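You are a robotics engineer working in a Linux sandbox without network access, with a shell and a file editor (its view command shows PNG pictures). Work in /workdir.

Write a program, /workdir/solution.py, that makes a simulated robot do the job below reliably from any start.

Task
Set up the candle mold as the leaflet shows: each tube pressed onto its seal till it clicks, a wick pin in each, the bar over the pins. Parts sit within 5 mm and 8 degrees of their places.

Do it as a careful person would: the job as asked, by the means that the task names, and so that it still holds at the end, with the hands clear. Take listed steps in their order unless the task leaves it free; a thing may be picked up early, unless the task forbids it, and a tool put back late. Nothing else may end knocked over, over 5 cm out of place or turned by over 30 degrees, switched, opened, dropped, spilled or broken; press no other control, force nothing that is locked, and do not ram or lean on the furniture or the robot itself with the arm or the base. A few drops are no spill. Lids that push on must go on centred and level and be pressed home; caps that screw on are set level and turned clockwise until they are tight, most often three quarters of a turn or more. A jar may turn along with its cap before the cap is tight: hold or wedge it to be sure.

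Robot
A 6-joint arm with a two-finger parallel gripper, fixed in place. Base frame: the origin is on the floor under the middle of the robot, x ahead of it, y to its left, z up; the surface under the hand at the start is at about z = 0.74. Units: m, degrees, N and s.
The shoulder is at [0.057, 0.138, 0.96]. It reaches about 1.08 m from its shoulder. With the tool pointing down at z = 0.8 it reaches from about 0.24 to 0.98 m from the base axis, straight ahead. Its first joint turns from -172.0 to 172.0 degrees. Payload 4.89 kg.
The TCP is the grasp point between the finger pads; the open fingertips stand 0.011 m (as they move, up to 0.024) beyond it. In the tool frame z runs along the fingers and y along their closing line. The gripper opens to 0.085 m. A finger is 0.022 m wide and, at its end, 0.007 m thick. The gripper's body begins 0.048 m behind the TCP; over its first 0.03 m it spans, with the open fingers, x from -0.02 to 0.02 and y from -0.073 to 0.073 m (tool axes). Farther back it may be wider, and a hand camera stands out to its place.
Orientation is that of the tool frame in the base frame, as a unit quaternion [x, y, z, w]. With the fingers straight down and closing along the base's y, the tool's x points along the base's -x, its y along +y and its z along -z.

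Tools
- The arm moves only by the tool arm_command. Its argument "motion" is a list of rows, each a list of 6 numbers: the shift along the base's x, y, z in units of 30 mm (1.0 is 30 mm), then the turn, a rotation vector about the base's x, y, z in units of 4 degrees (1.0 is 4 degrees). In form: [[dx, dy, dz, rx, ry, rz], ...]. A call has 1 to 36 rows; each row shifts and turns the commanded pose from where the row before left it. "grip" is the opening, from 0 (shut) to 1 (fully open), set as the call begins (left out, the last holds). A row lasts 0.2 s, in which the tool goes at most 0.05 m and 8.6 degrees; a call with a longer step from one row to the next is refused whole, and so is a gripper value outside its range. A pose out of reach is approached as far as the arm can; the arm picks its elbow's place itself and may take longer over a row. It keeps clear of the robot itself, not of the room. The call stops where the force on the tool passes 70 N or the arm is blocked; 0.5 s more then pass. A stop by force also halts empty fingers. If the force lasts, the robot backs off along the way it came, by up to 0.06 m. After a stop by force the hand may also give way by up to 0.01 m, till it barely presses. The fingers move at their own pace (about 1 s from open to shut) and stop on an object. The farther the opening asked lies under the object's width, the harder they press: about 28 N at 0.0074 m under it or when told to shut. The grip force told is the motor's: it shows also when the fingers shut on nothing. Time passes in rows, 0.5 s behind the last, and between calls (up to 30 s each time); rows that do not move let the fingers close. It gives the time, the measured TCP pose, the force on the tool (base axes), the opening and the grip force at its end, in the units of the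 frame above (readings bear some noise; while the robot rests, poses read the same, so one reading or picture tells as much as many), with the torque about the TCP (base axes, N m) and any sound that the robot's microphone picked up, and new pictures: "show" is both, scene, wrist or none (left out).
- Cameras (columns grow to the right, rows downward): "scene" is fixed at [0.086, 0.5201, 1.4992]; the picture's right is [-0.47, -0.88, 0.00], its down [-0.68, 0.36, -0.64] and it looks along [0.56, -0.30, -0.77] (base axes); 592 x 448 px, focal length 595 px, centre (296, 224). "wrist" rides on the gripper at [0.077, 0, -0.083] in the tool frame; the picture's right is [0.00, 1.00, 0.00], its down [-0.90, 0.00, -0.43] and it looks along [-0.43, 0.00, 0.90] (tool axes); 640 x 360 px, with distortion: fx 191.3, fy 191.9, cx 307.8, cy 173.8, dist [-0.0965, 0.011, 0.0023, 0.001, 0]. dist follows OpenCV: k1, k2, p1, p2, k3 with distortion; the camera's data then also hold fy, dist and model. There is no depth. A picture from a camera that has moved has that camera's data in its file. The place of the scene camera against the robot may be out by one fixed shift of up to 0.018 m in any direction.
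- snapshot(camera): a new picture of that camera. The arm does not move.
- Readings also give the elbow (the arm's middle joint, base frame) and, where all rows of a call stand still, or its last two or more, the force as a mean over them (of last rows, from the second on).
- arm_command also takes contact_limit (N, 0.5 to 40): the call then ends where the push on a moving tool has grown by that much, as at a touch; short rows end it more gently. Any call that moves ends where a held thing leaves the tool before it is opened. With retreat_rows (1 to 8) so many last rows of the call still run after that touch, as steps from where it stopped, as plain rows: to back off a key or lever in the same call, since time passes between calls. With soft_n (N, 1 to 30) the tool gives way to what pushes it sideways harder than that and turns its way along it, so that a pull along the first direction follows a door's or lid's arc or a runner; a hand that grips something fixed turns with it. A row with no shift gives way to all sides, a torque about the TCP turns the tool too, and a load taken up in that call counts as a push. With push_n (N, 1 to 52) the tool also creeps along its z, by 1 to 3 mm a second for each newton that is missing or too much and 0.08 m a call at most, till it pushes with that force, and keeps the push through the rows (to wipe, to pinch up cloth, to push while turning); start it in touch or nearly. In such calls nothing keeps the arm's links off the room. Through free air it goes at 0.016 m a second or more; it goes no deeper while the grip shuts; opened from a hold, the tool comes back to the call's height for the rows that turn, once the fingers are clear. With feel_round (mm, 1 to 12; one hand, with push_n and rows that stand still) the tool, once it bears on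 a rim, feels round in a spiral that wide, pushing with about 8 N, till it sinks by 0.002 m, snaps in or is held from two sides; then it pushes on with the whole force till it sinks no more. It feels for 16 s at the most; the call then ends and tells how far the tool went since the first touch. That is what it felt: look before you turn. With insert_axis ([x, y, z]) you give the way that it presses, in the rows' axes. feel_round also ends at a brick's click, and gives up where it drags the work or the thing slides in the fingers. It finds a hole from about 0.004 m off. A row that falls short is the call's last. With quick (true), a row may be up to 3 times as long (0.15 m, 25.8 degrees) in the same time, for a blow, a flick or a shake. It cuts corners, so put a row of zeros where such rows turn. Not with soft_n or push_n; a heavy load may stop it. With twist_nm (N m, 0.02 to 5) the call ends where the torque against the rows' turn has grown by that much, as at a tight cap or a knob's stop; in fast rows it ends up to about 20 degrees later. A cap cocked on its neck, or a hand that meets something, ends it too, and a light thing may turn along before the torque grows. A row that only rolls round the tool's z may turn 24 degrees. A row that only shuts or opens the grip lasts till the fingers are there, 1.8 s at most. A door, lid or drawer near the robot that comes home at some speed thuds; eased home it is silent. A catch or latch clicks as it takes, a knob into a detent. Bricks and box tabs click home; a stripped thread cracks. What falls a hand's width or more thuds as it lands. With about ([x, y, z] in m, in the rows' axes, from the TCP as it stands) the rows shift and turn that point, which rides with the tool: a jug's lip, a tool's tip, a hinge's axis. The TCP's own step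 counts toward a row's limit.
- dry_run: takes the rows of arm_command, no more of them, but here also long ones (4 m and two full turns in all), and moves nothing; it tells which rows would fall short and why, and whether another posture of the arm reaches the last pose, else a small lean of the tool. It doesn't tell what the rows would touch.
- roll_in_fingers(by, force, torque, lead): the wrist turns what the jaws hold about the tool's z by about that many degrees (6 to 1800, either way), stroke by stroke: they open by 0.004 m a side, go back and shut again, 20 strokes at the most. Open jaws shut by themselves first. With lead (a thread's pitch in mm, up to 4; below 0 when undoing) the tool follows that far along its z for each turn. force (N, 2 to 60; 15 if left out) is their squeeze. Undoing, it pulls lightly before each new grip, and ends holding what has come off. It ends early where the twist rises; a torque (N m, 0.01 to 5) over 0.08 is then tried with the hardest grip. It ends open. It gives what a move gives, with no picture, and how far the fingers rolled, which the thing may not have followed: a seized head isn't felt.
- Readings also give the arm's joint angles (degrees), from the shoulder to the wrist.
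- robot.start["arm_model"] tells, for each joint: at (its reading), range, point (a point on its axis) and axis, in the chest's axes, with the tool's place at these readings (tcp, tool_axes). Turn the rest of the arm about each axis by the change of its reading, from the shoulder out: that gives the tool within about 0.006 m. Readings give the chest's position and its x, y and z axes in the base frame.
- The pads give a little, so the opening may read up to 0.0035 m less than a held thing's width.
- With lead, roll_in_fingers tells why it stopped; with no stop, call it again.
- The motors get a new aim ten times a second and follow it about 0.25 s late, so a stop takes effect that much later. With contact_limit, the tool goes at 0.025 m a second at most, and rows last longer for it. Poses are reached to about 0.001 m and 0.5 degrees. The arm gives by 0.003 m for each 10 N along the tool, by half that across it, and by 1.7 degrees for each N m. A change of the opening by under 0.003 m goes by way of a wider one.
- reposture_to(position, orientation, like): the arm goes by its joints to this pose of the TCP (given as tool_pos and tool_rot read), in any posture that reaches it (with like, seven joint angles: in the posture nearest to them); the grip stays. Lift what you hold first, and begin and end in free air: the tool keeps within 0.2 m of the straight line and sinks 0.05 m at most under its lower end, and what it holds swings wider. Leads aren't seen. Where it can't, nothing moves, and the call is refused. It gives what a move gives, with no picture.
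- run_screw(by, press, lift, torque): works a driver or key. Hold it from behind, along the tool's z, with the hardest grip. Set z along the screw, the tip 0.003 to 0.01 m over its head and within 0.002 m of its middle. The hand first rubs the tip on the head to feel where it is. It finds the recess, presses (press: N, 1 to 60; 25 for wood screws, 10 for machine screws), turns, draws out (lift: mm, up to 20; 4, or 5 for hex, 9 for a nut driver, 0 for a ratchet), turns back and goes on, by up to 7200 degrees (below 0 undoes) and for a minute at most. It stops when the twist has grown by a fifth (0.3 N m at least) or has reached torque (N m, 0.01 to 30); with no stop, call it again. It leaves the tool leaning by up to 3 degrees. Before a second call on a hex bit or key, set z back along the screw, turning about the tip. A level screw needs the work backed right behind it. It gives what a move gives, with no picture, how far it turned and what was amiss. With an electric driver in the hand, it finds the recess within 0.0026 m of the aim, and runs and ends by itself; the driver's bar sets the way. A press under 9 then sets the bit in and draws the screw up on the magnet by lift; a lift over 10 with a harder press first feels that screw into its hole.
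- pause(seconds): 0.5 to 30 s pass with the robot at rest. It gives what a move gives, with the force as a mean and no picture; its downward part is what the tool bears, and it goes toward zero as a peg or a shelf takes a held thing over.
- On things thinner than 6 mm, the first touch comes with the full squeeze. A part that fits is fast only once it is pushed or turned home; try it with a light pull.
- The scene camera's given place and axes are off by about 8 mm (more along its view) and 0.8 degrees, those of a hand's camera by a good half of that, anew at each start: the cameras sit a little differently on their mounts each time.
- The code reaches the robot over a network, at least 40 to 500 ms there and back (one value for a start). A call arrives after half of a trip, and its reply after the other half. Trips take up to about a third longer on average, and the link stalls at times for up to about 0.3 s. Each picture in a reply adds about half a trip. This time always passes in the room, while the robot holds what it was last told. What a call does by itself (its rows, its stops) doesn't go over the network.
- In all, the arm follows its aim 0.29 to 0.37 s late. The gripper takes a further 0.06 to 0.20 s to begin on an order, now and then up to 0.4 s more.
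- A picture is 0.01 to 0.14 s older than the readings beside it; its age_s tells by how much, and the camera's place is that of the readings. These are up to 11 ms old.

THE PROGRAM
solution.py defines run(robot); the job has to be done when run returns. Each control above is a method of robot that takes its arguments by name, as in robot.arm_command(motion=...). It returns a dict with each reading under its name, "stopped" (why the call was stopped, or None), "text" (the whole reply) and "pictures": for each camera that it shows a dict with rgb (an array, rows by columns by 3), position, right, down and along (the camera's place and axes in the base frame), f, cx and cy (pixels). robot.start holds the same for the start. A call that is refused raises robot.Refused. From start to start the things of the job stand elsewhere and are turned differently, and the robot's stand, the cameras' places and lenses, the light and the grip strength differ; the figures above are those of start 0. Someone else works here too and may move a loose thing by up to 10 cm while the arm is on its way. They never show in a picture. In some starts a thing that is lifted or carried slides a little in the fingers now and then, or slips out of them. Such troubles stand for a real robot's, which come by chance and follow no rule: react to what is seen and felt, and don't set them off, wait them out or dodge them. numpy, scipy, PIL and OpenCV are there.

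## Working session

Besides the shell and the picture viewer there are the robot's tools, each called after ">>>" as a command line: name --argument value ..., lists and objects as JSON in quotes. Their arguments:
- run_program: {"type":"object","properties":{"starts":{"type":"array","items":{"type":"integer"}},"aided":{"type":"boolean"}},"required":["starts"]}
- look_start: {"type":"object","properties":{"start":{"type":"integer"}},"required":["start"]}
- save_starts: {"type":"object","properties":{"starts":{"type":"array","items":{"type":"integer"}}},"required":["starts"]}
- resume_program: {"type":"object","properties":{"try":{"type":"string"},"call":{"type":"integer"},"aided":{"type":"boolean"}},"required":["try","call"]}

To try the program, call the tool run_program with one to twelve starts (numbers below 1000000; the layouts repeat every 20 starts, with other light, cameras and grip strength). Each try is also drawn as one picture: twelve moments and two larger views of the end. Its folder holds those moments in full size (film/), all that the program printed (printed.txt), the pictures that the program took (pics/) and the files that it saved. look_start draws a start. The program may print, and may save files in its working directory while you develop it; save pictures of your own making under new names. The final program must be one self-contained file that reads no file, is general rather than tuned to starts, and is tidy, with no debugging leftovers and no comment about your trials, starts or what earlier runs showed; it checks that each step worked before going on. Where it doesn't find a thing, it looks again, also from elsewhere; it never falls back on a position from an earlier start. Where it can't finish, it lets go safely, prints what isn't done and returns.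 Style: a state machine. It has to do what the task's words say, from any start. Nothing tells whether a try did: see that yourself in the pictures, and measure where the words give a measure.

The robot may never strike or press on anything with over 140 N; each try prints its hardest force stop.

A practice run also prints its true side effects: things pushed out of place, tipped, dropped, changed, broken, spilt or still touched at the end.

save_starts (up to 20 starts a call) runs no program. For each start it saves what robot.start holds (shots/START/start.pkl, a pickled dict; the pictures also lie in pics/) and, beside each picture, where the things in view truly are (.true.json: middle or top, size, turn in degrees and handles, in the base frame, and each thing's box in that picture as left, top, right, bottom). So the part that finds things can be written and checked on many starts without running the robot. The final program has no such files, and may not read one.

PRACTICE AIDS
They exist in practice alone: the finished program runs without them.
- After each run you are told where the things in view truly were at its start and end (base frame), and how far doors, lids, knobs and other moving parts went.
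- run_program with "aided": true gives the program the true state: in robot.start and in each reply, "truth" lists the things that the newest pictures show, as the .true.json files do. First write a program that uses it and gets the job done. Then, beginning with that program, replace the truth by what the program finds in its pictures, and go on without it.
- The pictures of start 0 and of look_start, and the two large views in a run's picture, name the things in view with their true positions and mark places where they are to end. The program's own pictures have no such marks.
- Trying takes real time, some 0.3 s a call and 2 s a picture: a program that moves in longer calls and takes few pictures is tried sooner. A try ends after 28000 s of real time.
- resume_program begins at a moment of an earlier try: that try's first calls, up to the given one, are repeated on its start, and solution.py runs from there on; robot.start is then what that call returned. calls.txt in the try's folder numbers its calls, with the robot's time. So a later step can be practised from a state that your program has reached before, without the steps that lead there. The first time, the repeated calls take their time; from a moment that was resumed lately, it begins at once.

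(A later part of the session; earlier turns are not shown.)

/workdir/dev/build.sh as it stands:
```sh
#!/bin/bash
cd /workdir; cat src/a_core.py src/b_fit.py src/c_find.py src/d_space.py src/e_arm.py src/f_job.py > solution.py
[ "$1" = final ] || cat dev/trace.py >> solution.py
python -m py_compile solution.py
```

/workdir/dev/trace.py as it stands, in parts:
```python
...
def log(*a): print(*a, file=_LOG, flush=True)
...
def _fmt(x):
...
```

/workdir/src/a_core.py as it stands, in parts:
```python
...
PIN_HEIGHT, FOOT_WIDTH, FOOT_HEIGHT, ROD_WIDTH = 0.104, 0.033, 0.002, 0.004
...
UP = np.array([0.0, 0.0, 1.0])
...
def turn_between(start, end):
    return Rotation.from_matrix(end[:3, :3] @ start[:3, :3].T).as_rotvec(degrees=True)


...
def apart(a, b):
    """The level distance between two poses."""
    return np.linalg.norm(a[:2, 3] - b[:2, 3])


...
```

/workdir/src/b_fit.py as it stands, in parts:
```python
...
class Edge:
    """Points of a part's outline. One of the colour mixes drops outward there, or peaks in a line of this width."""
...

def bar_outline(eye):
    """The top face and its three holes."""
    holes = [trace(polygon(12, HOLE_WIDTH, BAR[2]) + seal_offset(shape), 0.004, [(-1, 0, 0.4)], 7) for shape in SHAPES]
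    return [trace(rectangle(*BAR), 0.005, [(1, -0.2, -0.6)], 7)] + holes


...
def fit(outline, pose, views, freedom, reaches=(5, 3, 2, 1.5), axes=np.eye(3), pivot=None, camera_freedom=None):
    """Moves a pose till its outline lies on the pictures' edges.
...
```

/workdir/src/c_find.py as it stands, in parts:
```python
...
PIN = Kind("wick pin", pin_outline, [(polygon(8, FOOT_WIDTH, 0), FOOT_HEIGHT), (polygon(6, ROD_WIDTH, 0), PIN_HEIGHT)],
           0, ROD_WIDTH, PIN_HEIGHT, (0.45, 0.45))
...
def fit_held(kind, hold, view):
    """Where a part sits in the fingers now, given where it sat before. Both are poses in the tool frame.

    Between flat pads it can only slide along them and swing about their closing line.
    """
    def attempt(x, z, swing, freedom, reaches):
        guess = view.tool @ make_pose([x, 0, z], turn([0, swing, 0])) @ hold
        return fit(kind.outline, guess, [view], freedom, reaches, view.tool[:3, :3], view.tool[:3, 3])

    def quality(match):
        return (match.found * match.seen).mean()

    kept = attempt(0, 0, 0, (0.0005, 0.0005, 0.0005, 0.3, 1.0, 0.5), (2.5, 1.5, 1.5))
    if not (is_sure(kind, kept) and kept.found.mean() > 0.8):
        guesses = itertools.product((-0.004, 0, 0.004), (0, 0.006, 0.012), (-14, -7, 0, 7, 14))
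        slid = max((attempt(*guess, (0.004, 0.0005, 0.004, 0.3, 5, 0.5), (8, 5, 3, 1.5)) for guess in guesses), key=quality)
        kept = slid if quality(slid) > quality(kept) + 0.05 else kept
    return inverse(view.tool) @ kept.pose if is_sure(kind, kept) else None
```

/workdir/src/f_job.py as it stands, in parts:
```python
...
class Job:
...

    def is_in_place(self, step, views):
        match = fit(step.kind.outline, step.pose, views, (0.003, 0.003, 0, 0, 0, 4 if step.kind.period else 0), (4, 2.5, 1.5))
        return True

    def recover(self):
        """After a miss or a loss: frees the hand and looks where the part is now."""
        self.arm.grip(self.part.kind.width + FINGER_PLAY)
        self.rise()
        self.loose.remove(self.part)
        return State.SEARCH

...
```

View /workdir/v/a.png

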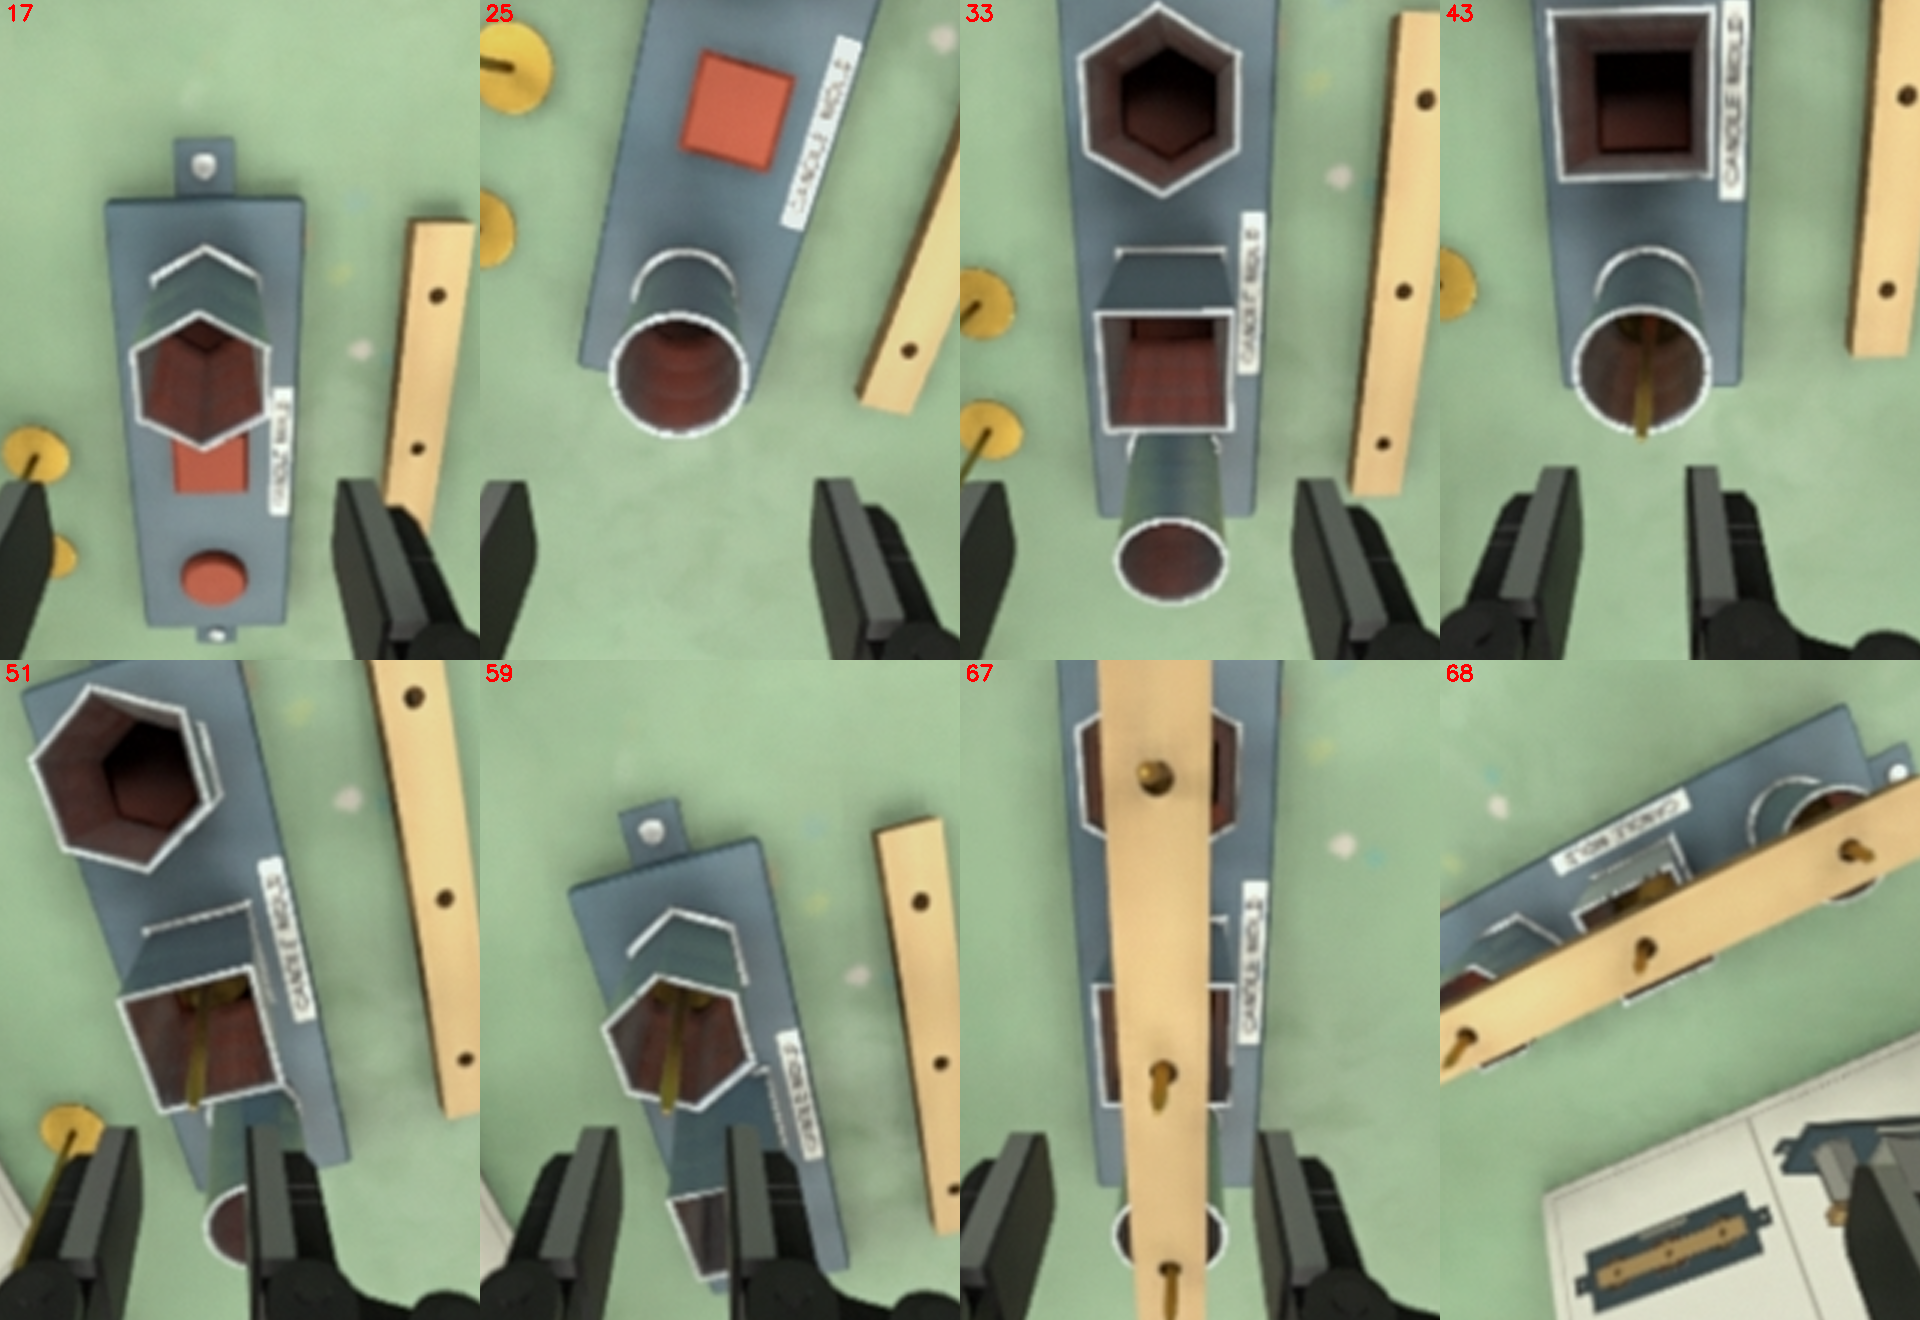

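```bash
cd /workdir; python - <<'E'
s=open('src/b_fit.py').read()
s=s.replace('''def bar_outline''','''def pin_top_outline(eye):
    """The end of the rod, which stands out of the tube and the bar."""
    rod = np.outer(np.linspace(PIN_HEIGHT - 0.02, PIN_HEIGHT - 0.005, 8), UP)
    return [Edge(rod, np.tile(UP, (len(rod), 1)), [(0.3, 0.2, -1), (0, 1, -1)], 4, ROD_WIDTH)]


def bar_outline''')
open('src/b_fit.py','w').write(s)
s=open('src/f_job.py').read()
a=s.index("    def is_in_place"); b=s.index("    def recover")
s=s[:a]+'''    def is_in_place(self, step, views):
        """Whether the pictures show the step's part within 3 mm and 4 degrees of its place."""
        outline = pin_top_outline if step.kind is PIN else step.kind.outline
        match = fit(outline, step.pose, views, (0.002, 0.002, 0, 0, 0, 4 if step.kind.period else 0), (4, 2.5, 1.5))
        log('   in place', _fmt(match), (match.pose-step.pose)[:2,3]*1000)
        return (match.seen[0] > 0.3 and match.found[0] > 0.5 and apart(match.pose, step.pose) < 0.003
                and np.linalg.norm(turn_between(match.pose, step.pose)) < 4)

'''+s[b:]
open('src/f_job.py','w').write(s)
s=open('src/c_find.py').read()
s=s.replace("kept.found.mean() > 0.8","kept.found.mean() > 0.7")
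open('src/c_find.py','w').write(s)
E
dev/build.sh; cat > dev/sum.sh <<'E'
#!/bin/bash
for f in /workdir/runs/$1*/log.txt; do echo "### $f $(grep -c '== ' $f) states"; grep -E "== (recover|search|give_up)|stopped|thud|is_in_place -> False|None" $f | grep -v "changed by as much" | cut -c1-260 | head -${2:-8}; done
E
chmod +x dev/sum.sh
```

```text
(no output)
```

>>> run_program --starts '[1,2,3,4,5,6]' --aided true

```text
start 1: the program ran to its end; ended at 528 s after 247 calls; force stops 0; side effects: none; picture: runs/012_start1/film.png
truly, at the start (base frame, m): wick pin middle [0.73, 0.095, 0.792], turned 59.0 degrees; wick pin middle [0.562, 0.175, 0.792], turned 159.0 degrees; wick pin middle [0.676, 0.184, 0.792], turned -120.0 degrees; wick bar middle [0.49, 0.238, 0.747], turned -140.0 degrees; round mold tube middle [0.52, 0.57, 0.777], turned 60.0 degrees; square mold tube middle [0.662, 0.436, 0.777], turned -110.0 degrees; six-sided mold tube middle [0.425, 0.298, 0.777], turned -166.0 degrees; candle mold leaflet middle [0.748, 0.557, 0.873], turned -46.0 degrees
truly, at the end (base frame, m): wick pin middle [0.59, 0.372, 0.812], turned 86.0 degrees; wick pin middle [0.538, 0.424, 0.812], turned -173.0 degrees; wick pin middle [0.644, 0.317, 0.812], turned -101.0 degrees; wick bar middle [0.591, 0.372, 0.834], turned -45.0 degrees; round mold tube middle [0.537, 0.424, 0.79], turned 45.0 degrees; square mold tube middle [0.59, 0.371, 0.79], turned -45.0 degrees; six-sided mold tube middle [0.643, 0.318, 0.79], turned -166.0 degrees; candle mold leaflet middle [0.748, 0.557, 0.873], turned -46.0 degrees

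start 2: the program ran to its end; ended at 451 s after 225 calls; force stops 0; side effects: none; picture: runs/012_start2/film.png
truly, at the start (base frame, m): wick pin middle [0.581, 0.587, 0.792], turned 169.0 degrees; wick pin middle [0.765, 0.389, 0.792], turned -22.0 degrees; wick pin middle [0.73, 0.436, 0.792], turned -33.0 degrees; wick bar middle [0.725, 0.227, 0.747], turned 162.0 degrees; round mold tube middle [0.475, 0.276, 0.777], turned 157.0 degrees; square mold tube middle [0.555, 0.193, 0.777], turned -137.0 degrees; six-sided mold tube middle [0.371, 0.489, 0.777], turned 32.0 degrees
truly, at the end (base frame, m): wick pin middle [0.626, 0.406, 0.812], turned 155.0 degrees; wick pin middle [0.572, 0.46, 0.812], turned -7.0 degrees; wick pin middle [0.679, 0.354, 0.812], turned -33.0 degrees; wick bar middle [0.626, 0.407, 0.834], turned 135.0 degrees; round mold tube middle [0.573, 0.46, 0.79], turned 166.0 degrees; square mold tube middle [0.626, 0.407, 0.79], turned -135.0 degrees; six-sided mold tube middle [0.679, 0.354, 0.79], turned 75.0 degrees; candle mold leaflet middle [0.812, 0.589, 0.873], turned -43.0 degrees

start 3: the program ran to its end; ended at 415 s after 192 calls; force stops 0; side effects: none; picture: runs/012_start3/film.png
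truly, at the start (base frame, m): wick pin middle [0.52, 0.731, 0.792], turned 59.0 degrees; wick pin middle [0.392, 0.56, 0.792], turned 104.0 degrees; wick pin middle [0.454, 0.652, 0.792], turned -158.0 degrees; wick bar middle [0.322, 0.46, 0.747], turned -88.0 degrees; round mold tube middle [0.033, 0.741, 0.777], turned -16.0 degrees; square mold tube middle [0.295, 0.779, 0.777], turned -4.0 degrees; six-sided mold tube middle [0.064, 0.644, 0.777], turned -172.0 degrees; corrugated card middle [-0.228, 0.59, 0.756], turned 0.0 degrees; daisy blotter middle [-0.228, 0.68, 0.755], turned 0.0 degrees; sheet rest middle [-0.228, 0.68, 0.747], turned 0.0 degrees; corrugated card middle [-0.228, 0.77, 0.756], turned 0.0 degrees
truly, at the end (base frame, m): wick pin middle [0.255, 0.679, 0.812], turned 72.0 degrees; wick pin middle [0.18, 0.68, 0.812], turned 115.0 degrees; wick pin middle [0.33, 0.679, 0.812], turned -145.0 degrees; wick bar middle [0.254, 0.679, 0.834], turned 0.0 degrees; round mold tube middle [0.18, 0.68, 0.79], turned -31.0 degrees; square mold tube middle [0.255, 0.68, 0.79], turned 0.0 degrees; six-sided mold tube middle [0.33, 0.68, 0.79], turned 179.0 degrees; candle mold leaflet middle [0.288, 0.933, 0.873], turned 5.0 degrees

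start 4: the program ran to its end; ended at 466 s after 241 calls; force stops 0; side effects: none; picture: runs/012_start4/film.png
truly, at the start (base frame, m): wick pin middle [0.57, 0.219, 0.792], turned -171.0 degrees; wick pin middle [0.958, 0.107, 0.792], turned 3.0 degrees; wick pin middle [0.953, 0.235, 0.792], turned 117.0 degrees; wick bar middle [0.811, 0.443, 0.747], turned -30.0 degrees; round mold tube middle [0.603, 0.598, 0.777], turned -52.0 degrees; square mold tube middle [0.691, 0.579, 0.777], turned -128.0 degrees; six-sided mold tube middle [0.599, 0.351, 0.777], turned -91.0 degrees
truly, at the end (base frame, m): wick pin middle [0.82, 0.282, 0.812], turned -169.0 degrees; wick pin middle [0.767, 0.336, 0.812], turned 19.0 degrees; wick pin middle [0.714, 0.39, 0.812], turned 131.0 degrees; wick bar middle [0.767, 0.336, 0.834], turned -45.0 degrees; round mold tube middle [0.714, 0.389, 0.79], turned -67.0 degrees; square mold tube middle [0.767, 0.336, 0.79], turned 135.0 degrees; six-sided mold tube middle [0.82, 0.283, 0.79], turned -105.0 degrees; candle mold leaflet middle [0.954, 0.523, 0.873], turned -45.0 degrees

start 5: the program ran to its end; ended at 284 s after 102 calls; force stops 0; side effects: none; picture: runs/012_start5/film.png
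truly, at the start (base frame, m): wick pin middle [0.513, 0.151, 0.792], turned 90.0 degrees; wick pin middle [0.631, 0.049, 0.792], turned -134.0 degrees; wick pin middle [0.77, 0.341, 0.792], turned 172.0 degrees; wick bar middle [0.438, 0.281, 0.747], turned 106.0 degrees; round mold tube middle [0.326, 0.458, 0.777], turned 142.0 degrees; square mold tube middle [0.585, 0.207, 0.777], turned -131.0 degrees; six-sided mold tube middle [0.584, 0.5, 0.777], turned -5.0 degrees
truly, at the end (base frame, m): wick pin middle [0.513, 0.151, 0.792], turned 90.0 degrees; wick pin middle [0.77, 0.341, 0.792], turned 172.0 degrees; wick bar middle [0.438, 0.281, 0.747], turned 106.0 degrees; round mold tube middle [0.326, 0.458, 0.777], turned 142.0 degrees; square mold tube middle [0.626, 0.336, 0.79], turned -135.0 degrees; six-sided mold tube middle [0.679, 0.283, 0.79], turned -106.0 degrees
Stopped: no part for the next step was found that the hand can take.
Not done: the round tube on its seal; a wick pin in the round tube; a wick pin in the square tube; a wick pin in the six-sided tube; the bar over the pins

start 6: the program ran to its end; ended at 414 s after 234 calls; force stops 0; side effects: none; picture: runs/012_start6/film.png
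truly, at the start (base frame, m): wick pin middle [0.84, 0.125, 0.792], turned -114.0 degrees; wick pin middle [0.791, 0.297, 0.792], turned 13.0 degrees; wick pin middle [0.635, 0.478, 0.792], turned -71.0 degrees; wick bar middle [0.512, 0.185, 0.747], turned 153.0 degrees; round mold tube middle [0.404, 0.305, 0.777], turned 100.0 degrees; square mold tube middle [0.73, 0.386, 0.777], turned 67.0 degrees; six-sided mold tube middle [0.476, 0.486, 0.777], turned 168.0 degrees; corrugated card middle [0.221, 0.614, 0.756], turned -45.0 degrees; daisy blotter middle [0.284, 0.677, 0.755], turned -45.0 degrees; sheet rest middle [0.284, 0.677, 0.747], turned -45.0 degrees; corrugated card middle [0.348, 0.741, 0.756], turned -45.0 degrees
truly, at the end (base frame, m): wick pin middle [0.679, 0.283, 0.812], turned -101.0 degrees; wick pin middle [0.627, 0.336, 0.812], turned 20.0 degrees; wick pin middle [0.573, 0.39, 0.812], turned -70.0 degrees; wick bar middle [0.626, 0.336, 0.834], turned 135.0 degrees; round mold tube middle [0.573, 0.389, 0.79], turned 100.0 degrees; square mold tube middle [0.626, 0.336, 0.79], turned 44.0 degrees; six-sided mold tube middle [0.679, 0.283, 0.79], turned 134.0 degrees; candle mold leaflet middle [0.855, 0.476, 0.873], turned -47.0 degrees
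```

```bash
cd /workdir; dev/sum.sh 012
```

```text
### /workdir/runs/012_start1/log.txt 49 states
== search t=186.5 cpu=19 the square tube on its seal
### /workdir/runs/012_start2/log.txt 51 states
== recover t=74.1 cpu=13 the round tube on its seal
== search t=77.6 cpu=13 the round tube on its seal
### /workdir/runs/012_start3/log.txt 46 states
### /workdir/runs/012_start4/log.txt 51 states
== search t=207.0 cpu=22 a wick pin in the round tube
== search t=343.1 cpu=30 
### /workdir/runs/012_start5/log.txt 27 states
== search t=69.1 cpu=14 the round tube on its seal
== search t=197.7 cpu=26 the round tube on its seal
== search t=214.5 cpu=30 
== search t=254.3 cpu=34 
== search t=283.7 cpu=39 
== give_up t=283.7 cpu=39 
### /workdir/runs/012_start6/log.txt 46 states
```

```bash
cd /workdir && wc -l src/*.py dev/*.py && cat dev/build.sh && cat src/a_core.py src/b_fit.py
```

```text
  274 src/a_core.py
  187 src/b_fit.py
  106 src/c_find.py
  110 src/d_space.py
   63 src/e_arm.py
  399 src/f_job.py
   49 dev/ba.py
   46 dev/ba2.py
   18 dev/data.py
   22 dev/draw.py
   39 dev/geo.py
   42 dev/lib0.py
    7 dev/mont.py
   12 dev/sheet.py
   44 dev/survey_job.py
   25 dev/t_base.py
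   13 dev/t_close.py
   34 dev/t_dim.py
   24 dev/t_edge.py
   11 dev/t_find.py
   47 dev/t_fit.py
    8 dev/t_held.py
    9 dev/t_leaf.py
   20 dev/t_orth.py
   12 dev/t_other.py
    7 dev/t_rel.py
   56 dev/trace.py
 1684 total
#!/bin/bash
cd /workdir; cat src/a_core.py src/b_fit.py src/c_find.py src/d_space.py src/e_arm.py src/f_job.py > solution.py
[ "$1" = final ] || cat dev/trace.py >> solution.py
python -m py_compile solution.py
"""Sets up the candle mold: a tube on each seal, a wick pin in each tube, the bar over the pins.

The hand camera is first calibrated on the mold's base. Each part is then found by fitting its
outline to the pictures, gripped where a model of the hand has room, measured again in the
fingers, set in its place by touch, and checked in a new picture.
Units are metres, degrees and newtons; poses are 4 x 4 matrices in the robot's base frame.
"""
import enum
import itertools
from dataclasses import dataclass, replace

import cv2
import numpy as np
from scipy.ndimage import gaussian_filter1d, map_coordinates, maximum_filter
from scipy.spatial.transform import Rotation

# The kit. A part's frame lies in the middle of its underside, with z up.
TABLE_Z = 0.74
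PLATE = (0.234, 0.079, 0.012)
LABEL = (0.071, 0.010, -0.033)
SEAL_PITCH, SEAL_WIDTH, SEAL_HEIGHT = 0.075, 0.035, 0.008
SHAPES = ("round", "square", "six-sided")
SIDES = {"round": 32, "square": 4, "six-sided": 6}
TUBE_WIDTH, TUBE_HEIGHT = 0.040, 0.075
MOUTH_WIDTH, RIM_WIDTH, FLANGE_WIDTH = 0.0376, 0.0393, 0.0417
PIN_HEIGHT, FOOT_WIDTH, FOOT_HEIGHT, ROD_WIDTH = 0.104, 0.033, 0.002, 0.004
BAR = (0.210, 0.024, 0.014)
HOLE_WIDTH = 0.007
LEAFLET = (0.420, 0.193, 0.265)
LEAFLET_LEAN = 0.140

UP = np.array([0.0, 0.0, 1.0])
TOOL_DOWN = np.diag([-1.0, 1.0, -1.0])
FULL_OPENING = 0.085
CAMERA_IN_TOOL = np.array([0.077, 0.0, -0.083])


# ---------------------------------------------------------------- poses

def turn(vector):
    """The rotation matrix of a rotation vector in degrees."""
    return Rotation.from_rotvec(vector, degrees=True).as_matrix()


def turn_between(start, end):
    return Rotation.from_matrix(end[:3, :3] @ start[:3, :3].T).as_rotvec(degrees=True)


def make_pose(position, rotation=np.eye(3)):
    pose = np.eye(4)
    pose[:3, :3], pose[:3, 3] = rotation, position
    return pose


def upright(position, yaw=0.0):
    return make_pose(position, turn(UP * yaw))


def tool_pose(position, yaw, pitch=0.0):
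    """Fingers down; a positive pitch swings the camera's side of the hand up."""
    return make_pose(position, turn(UP * yaw) @ TOOL_DOWN @ turn([0, pitch, 0]))


def shifted(pose, shift):
    return make_pose(pose[:3, 3] + shift, pose[:3, :3])


def at_height(pose, z):
    return shifted(pose, UP * (z - pose[2, 3]))


def apply(pose, points):
    return np.asarray(points) @ pose[:3, :3].T + pose[:3, 3]


def inverse(pose):
    return make_pose(-pose[:3, :3].T @ pose[:3, 3], pose[:3, :3].T)


def yaw_of(pose):
    return np.degrees(np.arctan2(pose[1, 0], pose[0, 0]))


def tilt_of(pose):
    return np.degrees(np.arccos(np.clip(pose[2, 2], -1, 1)))


def wrap(angle, period=360.0):
    return (angle + period / 2) % period - period / 2


def apart(a, b):
    """The level distance between two poses."""
    return np.linalg.norm(a[:2, 3] - b[:2, 3])


def unit(vectors):
    return vectors / np.maximum(np.linalg.norm(vectors, axis=-1, keepdims=True), 1e-12)


def polygon(sides, width, z):
    """The corners of a regular polygon with flats facing along y, this wide across them."""
    angles = np.pi / 2 + (np.arange(sides) + 0.5) * 2 * np.pi / sides
    radius = width / 2 / np.cos(np.pi / sides)
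    return np.c_[radius * np.cos(angles), radius * np.sin(angles), np.full(sides, z)]


def rectangle(length, width, z):
    return np.array([[1, 1, 0], [-1, 1, 0], [-1, -1, 0], [1, -1, 0]]) * [length / 2, width / 2, 0] + UP * z


# ---------------------------------------------------------------- the hand and the arm

def finger_reach(opening):
    """How far the fingertips stand beyond the TCP."""
    return np.sqrt(0.0575 ** 2 - (opening / 2 - 0.0057) ** 2) - 0.033


def hand_spheres(opening, with_body=True):
    """Spheres (x, y, z, radius) in the tool frame that fill the gripper at this opening."""
    half, tip = opening / 2, finger_reach(opening)
    knuckle = 0.8 * (1 - opening / FULL_OPENING) - 0.13
    inner, outer = (half + 0.0075, tip - 0.0445), (half + 0.0255, tip - 0.051)
    crank = (0.0306 + 0.0318 * np.cos(knuckle), -0.0835 + 0.0318 * np.sin(knuckle))
    links = [((half + 0.0037, tip - 0.0037), (half + 0.0037, tip - 0.036), 0.0037, 0.011),
             ((half + 0.0090, tip - 0.0220), inner, 0.005, 0.011),
             ((half + 0.0090, tip - 0.0360), outer, 0.006, 0.0135),
             (outer, crank, 0.007, 0.0135),
             (crank, (0.0306, -0.0835), 0.008, 0.0135),
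             (inner, (0.0132, -0.0775), 0.006, 0.0195)]
    spheres = []
    for start, end, radius, width in links:
        count = int(np.linalg.norm(np.subtract(end, start)) / (1.2 * radius)) + 2
        for (y, z), x, side in itertools.product(np.linspace(start, end, count), (-1, 0, 1), (-1, 1)):
            spheres.append((x * (width - radius), side * y, z, radius))
    spheres += [(x, y, -0.078, 0.014) for x in (-0.014, 0, 0.014) for y in (-0.024, -0.008, 0.008, 0.024)]
    if with_body:
        spheres += [(0, 0, z, 0.042) for z in np.arange(-0.105, -0.29, -0.025)]
        boxes = ((0.050, -0.120), (0.072, -0.100), (0.090, -0.095), (0.086, -0.114), (-0.042, -0.100), (-0.042, -0.120))
        spheres += [(x, y, z, 0.018) for x, z in boxes for y in (-0.009, 0.009)]
    return np.array(spheres)


class Kinematics:
    """The arm's elbow-up posture for tool poses: whether it exists, and where the links lie."""
    UPPER_ARM, FOREARM, SIDE, WRIST, HAND = 0.425, 0.392, 0.134, 0.100, 0.242

    def __init__(self, start):
        self.shoulder = np.add(start["chest position"], start["arm_model"]["point"][0])

    def solve(self, poses):
        """For each pose: whether it is reached, the first and last joint's angle, the links' spheres."""
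        poses = np.asarray(poses).reshape(-1, 4, 4)
        tool_x, tool_z = poses[:, :3, 0], poses[:, :3, 2]
        centre = poses[:, :3, 3] - self.HAND * tool_z
        offset = centre - self.shoulder
        radius = np.hypot(offset[:, 0], offset[:, 1])
        swing = np.arctan2(offset[:, 1], offset[:, 0]) - np.arcsin(np.minimum(self.SIDE / radius, 1))
        side = np.c_[-np.sin(swing), np.cos(swing), 0 * swing]
        forward = unit(np.cross(tool_z, side))
        wrist = centre - self.WRIST * forward - self.SIDE * side
        span = np.linalg.norm(wrist - self.shoulder, axis=1, keepdims=True)
        along = unit(wrist - self.shoulder)
        foot = (span ** 2 + self.UPPER_ARM ** 2 - self.FOREARM ** 2) / (2 * span)
        rise = np.sqrt(np.maximum(self.UPPER_ARM ** 2 - foot ** 2, 0))
        elbow = self.shoulder + foot * along + rise * np.cross(along, side)
        roll = np.degrees(np.arctan2((np.cross(-forward, tool_x) * tool_z).sum(1), -(forward * tool_x).sum(1)))
        reached = ((span[:, 0] < self.UPPER_ARM + self.FOREARM - 0.012) & (span[:, 0] > 0.2) & (radius > 0.27)
                   & (np.abs(roll) < 165) & (np.abs((tool_z * side).sum(1)) < 0.85))
        links = [(centre + 0.015 * forward, centre - (self.WRIST + 0.02) * forward, 0.045, 5),
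                 (wrist + self.SIDE * side, wrist - 0.015 * side, 0.043, 5),
                 (wrist, elbow, 0.047, 10),
                 (elbow + 0.138 * side, (elbow + self.shoulder) / 2 + 0.138 * side, 0.062, 5)]
        spheres = [np.c_[a + t * (b - a), np.full(len(a), r)] for a, b, r, n in links for t in np.linspace(0, 1, n)]
        return reached, np.degrees(swing), roll, np.stack(spheres, 1)


# ---------------------------------------------------------------- pictures

class View:
    """One picture with its camera, colour-balanced on the table."""
    TABLE_COLOUR = np.array([160.0, 190.0, 150.0], np.float32)

    def __init__(self, picture, correction=np.zeros(6), tool=None, opening=FULL_OPENING):
        axes = np.array([picture["right"], picture["down"], picture["along"]]).T
        self.given = make_pose(picture["position"], Rotation.from_matrix(axes).as_matrix())
        self.focal = np.array([picture["f"], picture.get("fy", picture["f"])])
        self.centre = np.array([picture["cx"], picture["cy"]]) - 0.5
        self.distortion = np.array(picture.get("dist", np.zeros(5)), float)
        self.tool, self.opening = tool, opening
        rgb = picture["rgb"].astype(np.float32)
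        green = rgb[..., 1] > 1.05 * np.maximum(rgb[..., 0], rgb[..., 2]) + 3
        if green.mean() > 0.03:
            rgb *= self.TABLE_COLOUR / np.percentile(rgb[green], 60, axis=0).astype(np.float32)
        self.rgb = rgb
        self.correct(correction)

    def correct(self, correction):
        """Applies a correction of the camera's place: a shift and a turn in its own axes."""
        self.pose = self.given @ make_pose(correction[:3], turn(correction[3:]))
        self.eye = self.pose[:3, 3]
        self.clear = np.zeros(self.rgb.shape[:2], np.uint8)
        self.clear[3:-3, 3:-3] = 1
        if self.tool is not None:
            spheres = hand_spheres(self.opening, with_body=False)
            centres = apply(self.tool, spheres[:, :3])
            for pixel, radius in zip(self.project(centres), spheres[:, 3] * self.scale(centres)):
                cv2.circle(self.clear, np.round(pixel).astype(int), int(radius + 2), 0, -1)

    def project(self, points):
        local = (np.asarray(points) - self.eye) @ self.pose[:3, :3]
        depth = np.maximum(local[..., 2], 1e-3)
        x, y = local[..., 0] / depth, local[..., 1] / depth
        k1, k2, p1, p2, k3 = self.distortion
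        r2 = np.minimum(x * x + y * y, 9.0)
        gain = 1 + r2 * (k1 + r2 * (k2 + r2 * k3))
        pixels = np.stack([x * gain + 2 * p1 * x * y + p2 * (r2 + 2 * x * x),
                           y * gain + p1 * (r2 + 2 * y * y) + 2 * p2 * x * y], -1)
        return np.where((r2 < 9.0)[..., None], pixels * self.focal + self.centre, -1e3)

    def scale(self, points):
        """Pixels a metre at these points."""
        return self.focal[0] / np.maximum((np.asarray(points) - self.eye) @ self.pose[:3, 2], 0.02)

    def on_plane(self, pixels, z):
        """Where the pixels' rays meet a level plane; not a number where they miss it."""
        matrix = np.array([[self.focal[0], 0, self.centre[0]], [0, self.focal[1], self.centre[1]], [0, 0, 1]])
        flat = cv2.undistortPointsIter(np.array(pixels, float).reshape(-1, 1, 2), matrix, self.distortion,
                                       None, None, (cv2.TERM_CRITERIA_COUNT, 30, 0)).reshape(-1, 2)
        rays = np.c_[flat, np.ones(len(flat))] @ self.pose[:3, :3].T
        return self.eye + rays * ((z - self.eye[2]) / np.where(rays[:, 2] < -0.05, rays[:, 2], np.nan))[:, None]

    def shows(self, pixels):
        """Which pixels lie in the picture and are not hidden by the fingers."""
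        height, width = self.clear.shape
        index = np.round(pixels).astype(int)
        return self.clear[np.clip(index[..., 1], 0, height - 1), np.clip(index[..., 0], 0, width - 1)] > 0

    def colours(self, pixels):
        return np.stack([map_coordinates(self.rgb[..., c], [pixels[..., 1], pixels[..., 0]], order=1, mode="nearest")
                         for c in range(3)], -1)


def is_red(rgb):
    return (rgb[..., 0] > 1.55 * rgb[..., 1]) & (rgb[..., 0] > 1.6 * rgb[..., 2]) & (rgb[..., 0] > 70)


def is_blue(rgb):
    return (rgb[..., 2] > 1.08 * rgb[..., 0]) & (rgb[..., 2] > 0.92 * rgb[..., 1])


def is_table(rgb):
    return (rgb[..., 1] > 1.08 * rgb[..., 0]) & (rgb[..., 1] > 1.13 * rgb[..., 2]) & (rgb[..., 1] > 70)


def find_base(view):
    """The base's rough pose, from three red seals in a row on a blue plate on the table, or None."""
    top = TABLE_Z + PLATE[2] + SEAL_HEIGHT / 2
    count, _, stats, pixels = cv2.connectedComponentsWithStats(is_red(view.rgb).astype(np.uint8))
    spots = [(point, area) for point, area in zip(view.on_plane(pixels, top), stats[:, cv2.CC_STAT_AREA])
             if area > 25 and 0.25 < area / (SEAL_WIDTH * view.scale(point)) ** 2 < 1.8]
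    plate = np.array([[x, y, PLATE[2]] for x in (-0.105, -0.0375, 0.0375, 0.105) for y in (-0.02, 0, 0.02)])
    around = np.array([[x, y, 0] for x in np.linspace(-0.12, 0.12, 9) for y in (-0.065, 0.06)])
    label = np.array([[x, LABEL[2] + y, PLATE[2]] for x in np.linspace(-0.03, 0.03, 9) for y in (-0.003, 0, 0.003)])
    best, best_score = None, 1.0
    for (a, _), (b, _), (c, _) in itertools.permutations(spots, 3):
        if abs(np.linalg.norm(c - a) / (2 * SEAL_PITCH) - 1) > 0.12 or np.linalg.norm((a + c) / 2 - b) > 0.007:
            continue
        pose = at_height(upright((a + b + c) / 3, np.degrees(np.arctan2(c[1] - a[1], c[0] - a[0]))), TABLE_Z)
        on_plate, on_table, on_label = (view.colours(view.project(apply(pose, p))) for p in (plate, around, label))
        score = is_blue(on_plate).mean() + is_table(on_table).mean() + on_label[:, 0].mean() / 500
        if is_blue(on_plate).mean() > 0.5 and is_table(on_table).mean() > 0.4 and score > best_score:
            best, best_score = pose, score
    return best


# ---------------------------------------------------------------- outlines and their fit

@dataclass
class Edge:
    """Points of a part's outline. One of the colour mixes drops outward there, or peaks in a line of this width."""
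    points: np.ndarray
    tangents: np.ndarray
    mixes: list
    contrast: float
    width: float = 0.0
    inside: np.ndarray = None


@dataclass
class Match:
    """A fitted pose. For each edge of the outline: the share that was in sight, and of that the share found."""
    pose: np.ndarray
    seen: np.ndarray
    found: np.ndarray
    correction: np.ndarray


def trace(corners, spacing, mixes=(), contrast=0, width=0.0):
    """The edge along a closed convex loop of corners."""
    sides = np.roll(corners, -1, 0) - corners
    counts = np.maximum(np.round(np.linalg.norm(sides, axis=1) / spacing), 1).astype(int)
    index = np.repeat(np.arange(len(corners)), counts)
    share = (np.arange(len(index)) - (np.cumsum(counts) - counts)[index] + 0.5) / counts[index]
    return Edge(corners[index] + sides[index] * share[:, None], unit(sides[index]), mixes, contrast, width,
                corners.mean(0))


def silhouette(corners, eye):
    """The loop of a convex body's corners that bounds it as seen from the eye."""
    rays = corners - eye
    along = unit(rays.mean(0))
    right = unit(np.cross(along, [0.61, 0.79, 0.03]))
    flat = np.c_[rays @ right, rays @ np.cross(along, right)] / np.maximum(rays @ along, 1e-3)[:, None]
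    return corners[cv2.convexHull((1000 * flat).astype(np.float32), returnPoints=False).ravel()]


def seal_offset(shape):
    return np.array([(SHAPES.index(shape) - 1) * SEAL_PITCH, 0, 0])


def base_outline(eye):
    edges = []
    for shape in SHAPES:
        rings = ((SEAL_WIDTH, 0), (SEAL_WIDTH, SEAL_HEIGHT - 0.003), (SEAL_WIDTH - 0.005, SEAL_HEIGHT))
        seal = np.vstack([polygon(SIDES[shape], width, PLATE[2] + z) for width, z in rings]) + seal_offset(shape)
        edges.append(trace(silhouette(seal, eye), 0.003, [(0.35, 0, -1)], 5))
    edges.append(trace(rectangle(LABEL[0], LABEL[1], PLATE[2]) + [0, LABEL[2], 0], 0.004, [(0, 1, 0)], 10))
    plate = np.vstack([rectangle(*PLATE[:2], z) for z in (0, PLATE[2] - 0.001)])
    return edges + [trace(silhouette(plate, eye), 0.008, [(0, -1, 0.95)], 3)]


def tube_outline(shape):
    """The step from the dark inside to the rim, the bright rim, and the near side of the foot's flange."""
    sides, extra = SIDES[shape], 0.0007 if shape == "round" else 0
    mouth = trace(polygon(sides, MOUTH_WIDTH + extra, TUBE_HEIGHT - 0.001), 0.004, [(-0.3, -0.4, -0.3)], 10)
    rim = trace(polygon(sides, RIM_WIDTH + extra, TUBE_HEIGHT - 0.001), 0.004, [(0.4, 0, 0.6)], 5, 0.002)
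    flange = trace(polygon(sides, FLANGE_WIDTH, 0.002), 0.004, [(0.4, 0, 0.6)], 5, 0.002)

    def outline(eye):
        near = (np.cross(flange.tangents, UP) * unit(eye - flange.points)).sum(1) > 0.05
        return [mouth, rim, replace(flange, points=flange.points[near], tangents=flange.tangents[near])]
    return outline


def pin_outline(eye):
    """The brass foot and the rod."""
    rod = np.outer(np.linspace(0.025, PIN_HEIGHT - 0.008, 16), UP)
    return [trace(polygon(32, FOOT_WIDTH, FOOT_HEIGHT), 0.004, [(0.8, 0.2, -1), (0.6, 0, 0)], 9),
            Edge(rod, np.tile(UP, (len(rod), 1)), [(0.3, 0.2, -1)], 5, ROD_WIDTH)]


def pin_top_outline(eye):
    """The end of the rod, which stands out of the tube and the bar."""
    rod = np.outer(np.linspace(PIN_HEIGHT - 0.02, PIN_HEIGHT - 0.005, 8), UP)
    return [Edge(rod, np.tile(UP, (len(rod), 1)), [(0.3, 0.2, -1), (0, 1, -1)], 4, ROD_WIDTH)]


def bar_outline(eye):
    """The top face and its three holes."""
    holes = [trace(polygon(12, HOLE_WIDTH, BAR[2]) + seal_offset(shape), 0.004, [(-1, 0, 0.4)], 7) for shape in SHAPES]
    return [trace(rectangle(*BAR), 0.005, [(1, -0.2, -0.6)], 7)] + holes


def leaflet_face():
    half, _, height = LEAFLET[0] / 2, *LEAFLET[1:]
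    return np.array([[-half, 0, 0], [half, 0, 0], [half, LEAFLET_LEAN, height], [-half, LEAFLET_LEAN, height]])


def leaflet_outline(eye):
    return [trace(leaflet_face(), 0.01, [(1, 0, 0)], 8)]


def search_edge(view, edge, pose, reach):
    """Looks across an edge, up to reach pixels: its points in sight, how far off it lies, and if it shows."""
    points = apply(pose, edge.points)
    pixels = view.project(points)
    in_sight = view.shows(pixels)
    points, pixels = points[in_sight], pixels[in_sight]
    if not len(points):
        return points, np.zeros((0, 3)), np.zeros(0), np.zeros(0, bool)
    moves = (view.project(points[:, None] + 1e-4 * np.eye(3)) - pixels[:, None]) / 1e-4
    tangents = unit(np.einsum("ni,nij->nj", edge.tangents[in_sight] @ pose[:3, :3].T, moves))
    normals = tangents[:, ::-1] * [1, -1]
    if not edge.width:
        normals *= np.sign(((pixels - view.project(apply(pose, edge.inside))) * normals).sum(1))[:, None]
    blur = max(0.7, 0.42 * edge.width * np.median(view.scale(points)))
    steps = np.arange(-np.ceil(reach + 3 * blur), np.ceil(reach + 3 * blur) + 0.1, 0.5)
    profiles = view.colours(pixels[:, None] + normals[:, None] * steps[:, None]) @ np.transpose(edge.mixes)
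    profiles -= profiles.mean(1, keepdims=True)
    order = 2 if edge.width else 1
    response = -gaussian_filter1d(profiles, 2 * blur, axis=1, order=order, mode="nearest").min(2) * (2 * blur) ** order
    peaks = np.zeros_like(response)
    peaks[:, 1:-1] = (response[:, 1:-1] >= response[:, :-2]) & (response[:, 1:-1] > response[:, 2:])
    ranked = peaks * response * (np.abs(steps) <= reach) * np.exp(-0.5 * (steps / reach) ** 2)
    rows, best = np.arange(len(points)), np.clip(ranked.argmax(1), 1, len(steps) - 2)
    before, top, after = (response[rows, best + k] for k in (-1, 0, 1))
    offsets = steps[best] + 0.25 * np.clip((before - after) / np.minimum(before - 2 * top + after, -1e-6), -1, 1)
    shown = (ranked[rows, best] > 0) & (top > 0.7 * edge.contrast)
    return points, np.einsum("nij,nj->ni", moves, normals), offsets, shown


def fit(outline, pose, views, freedom, reaches=(5, 3, 2, 1.5), axes=np.eye(3), pivot=None, camera_freedom=None):
    """Moves a pose till its outline lies on the pictures' edges.

    freedom: how far it may be off, as three shifts along the axes and three turns about the pivot.
    With camera_freedom, a correction of the camera's place that all views share is fitted too.
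    """
    pivot = pose[:3, 3] if pivot is None else pivot
    freedom = np.r_[freedom, np.zeros(6) if camera_freedom is None else camera_freedom]
    start, total = pose, np.zeros(12)
    for reach in reaches:
        slopes, offsets, slack, tally = [], [], [], []
        for view in views:
            edges = outline(apply(inverse(pose), view.eye))
            for edge in edges:
                points, normals, offset, shown = search_edge(view, edge, pose, reach)
                camera = view.given[:3, :3]
                slope = np.c_[normals @ axes, np.radians(np.cross(points - pivot - axes @ total[:3], normals)) @ axes,
                              -normals @ camera, -np.radians(np.cross(points - view.eye, normals)) @ camera]
                slopes.append(slope[shown] * freedom)
                offsets.append(offset[shown])
                slack.append(0.6 + 0.0004 * view.scale(points[shown]))
                tally.append((len(edge.points), len(points), shown.sum()))
        slopes, offsets, step = np.vstack(slopes), np.concatenate(offsets), np.zeros(12)
        for spread in (reach, reach / 2, reach / 3, reach / 4):
            weights = 3 / (1 + ((offsets - slopes @ step) / spread) ** 2) ** 2
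            step = np.linalg.solve((slopes.T * weights) @ slopes + np.eye(12),
                                   (slopes.T * weights) @ offsets - total / np.maximum(freedom, 1e-12))
        total += step * freedom
        rotation = turn(axes @ total[3:6])
        pose = make_pose(pivot + axes @ total[:3] + rotation @ (start[:3, 3] - pivot), rotation @ start[:3, :3])
        if camera_freedom is not None:
            for view in views:
                view.correct(total[6:])
    tally = np.array(tally)
    close = np.split(np.abs(offsets - slopes @ step) < np.concatenate(slack), np.cumsum(tally[:-1, 2]))
    count, seen, found = (np.reshape(column, (len(views), -1)).sum(0)
                          for column in (tally[:, 0], tally[:, 1], [c.sum() for c in close]))
    return Match(pose, seen / np.maximum(count, 1), found / np.maximum(seen, 1), total[6:])


def find_leaflet(views, base):
    """The pose of the leaflet's lower edge, looked for behind the base, or None."""
    face = leaflet_face()
    border = trace(face, 0.025)
    outward = np.cross(border.tangents, unit(np.cross(face[1] - face[0], face[3] - face[0])))
    places = list(itertools.product(np.arange(-0.2, 0.21, 0.015), np.arange(0.07, 0.30, 0.01), range(-16, 17, 4)))
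    poses = base @ np.array([upright([x, y, 0], yaw) for x, y, yaw in places])
    score = np.zeros(len(poses))
    for view in views:
        paper = (view.rgb.min(2) > 0.75 * view.rgb.max(2)) & (view.rgb[..., 0] > 0.98 * view.rgb[..., 1])
        paper &= view.rgb[..., 1] > 175
        sides = []
        for points in (border.points - 0.01 * outward, border.points + 0.012 * outward):
            pixels = view.project(np.einsum("pij,nj->pni", poses[:, :3, :3], points) + poses[:, None, :3, 3])
            on_paper = map_coordinates(paper.astype(float), [pixels[..., 1], pixels[..., 0]], order=0)
            sides.append((on_paper, view.shows(pixels)))
        score += ((sides[0][0] - sides[1][0]) * (sides[0][1] & sides[1][1])).mean(1)
    match = fit(leaflet_outline, poses[score.argmax()], views, (0.01, 0.01, 0, 0, 0, 5), (8, 5, 3, 3))
    return match.pose if score.max() > 0.12 * len(views) else None
```

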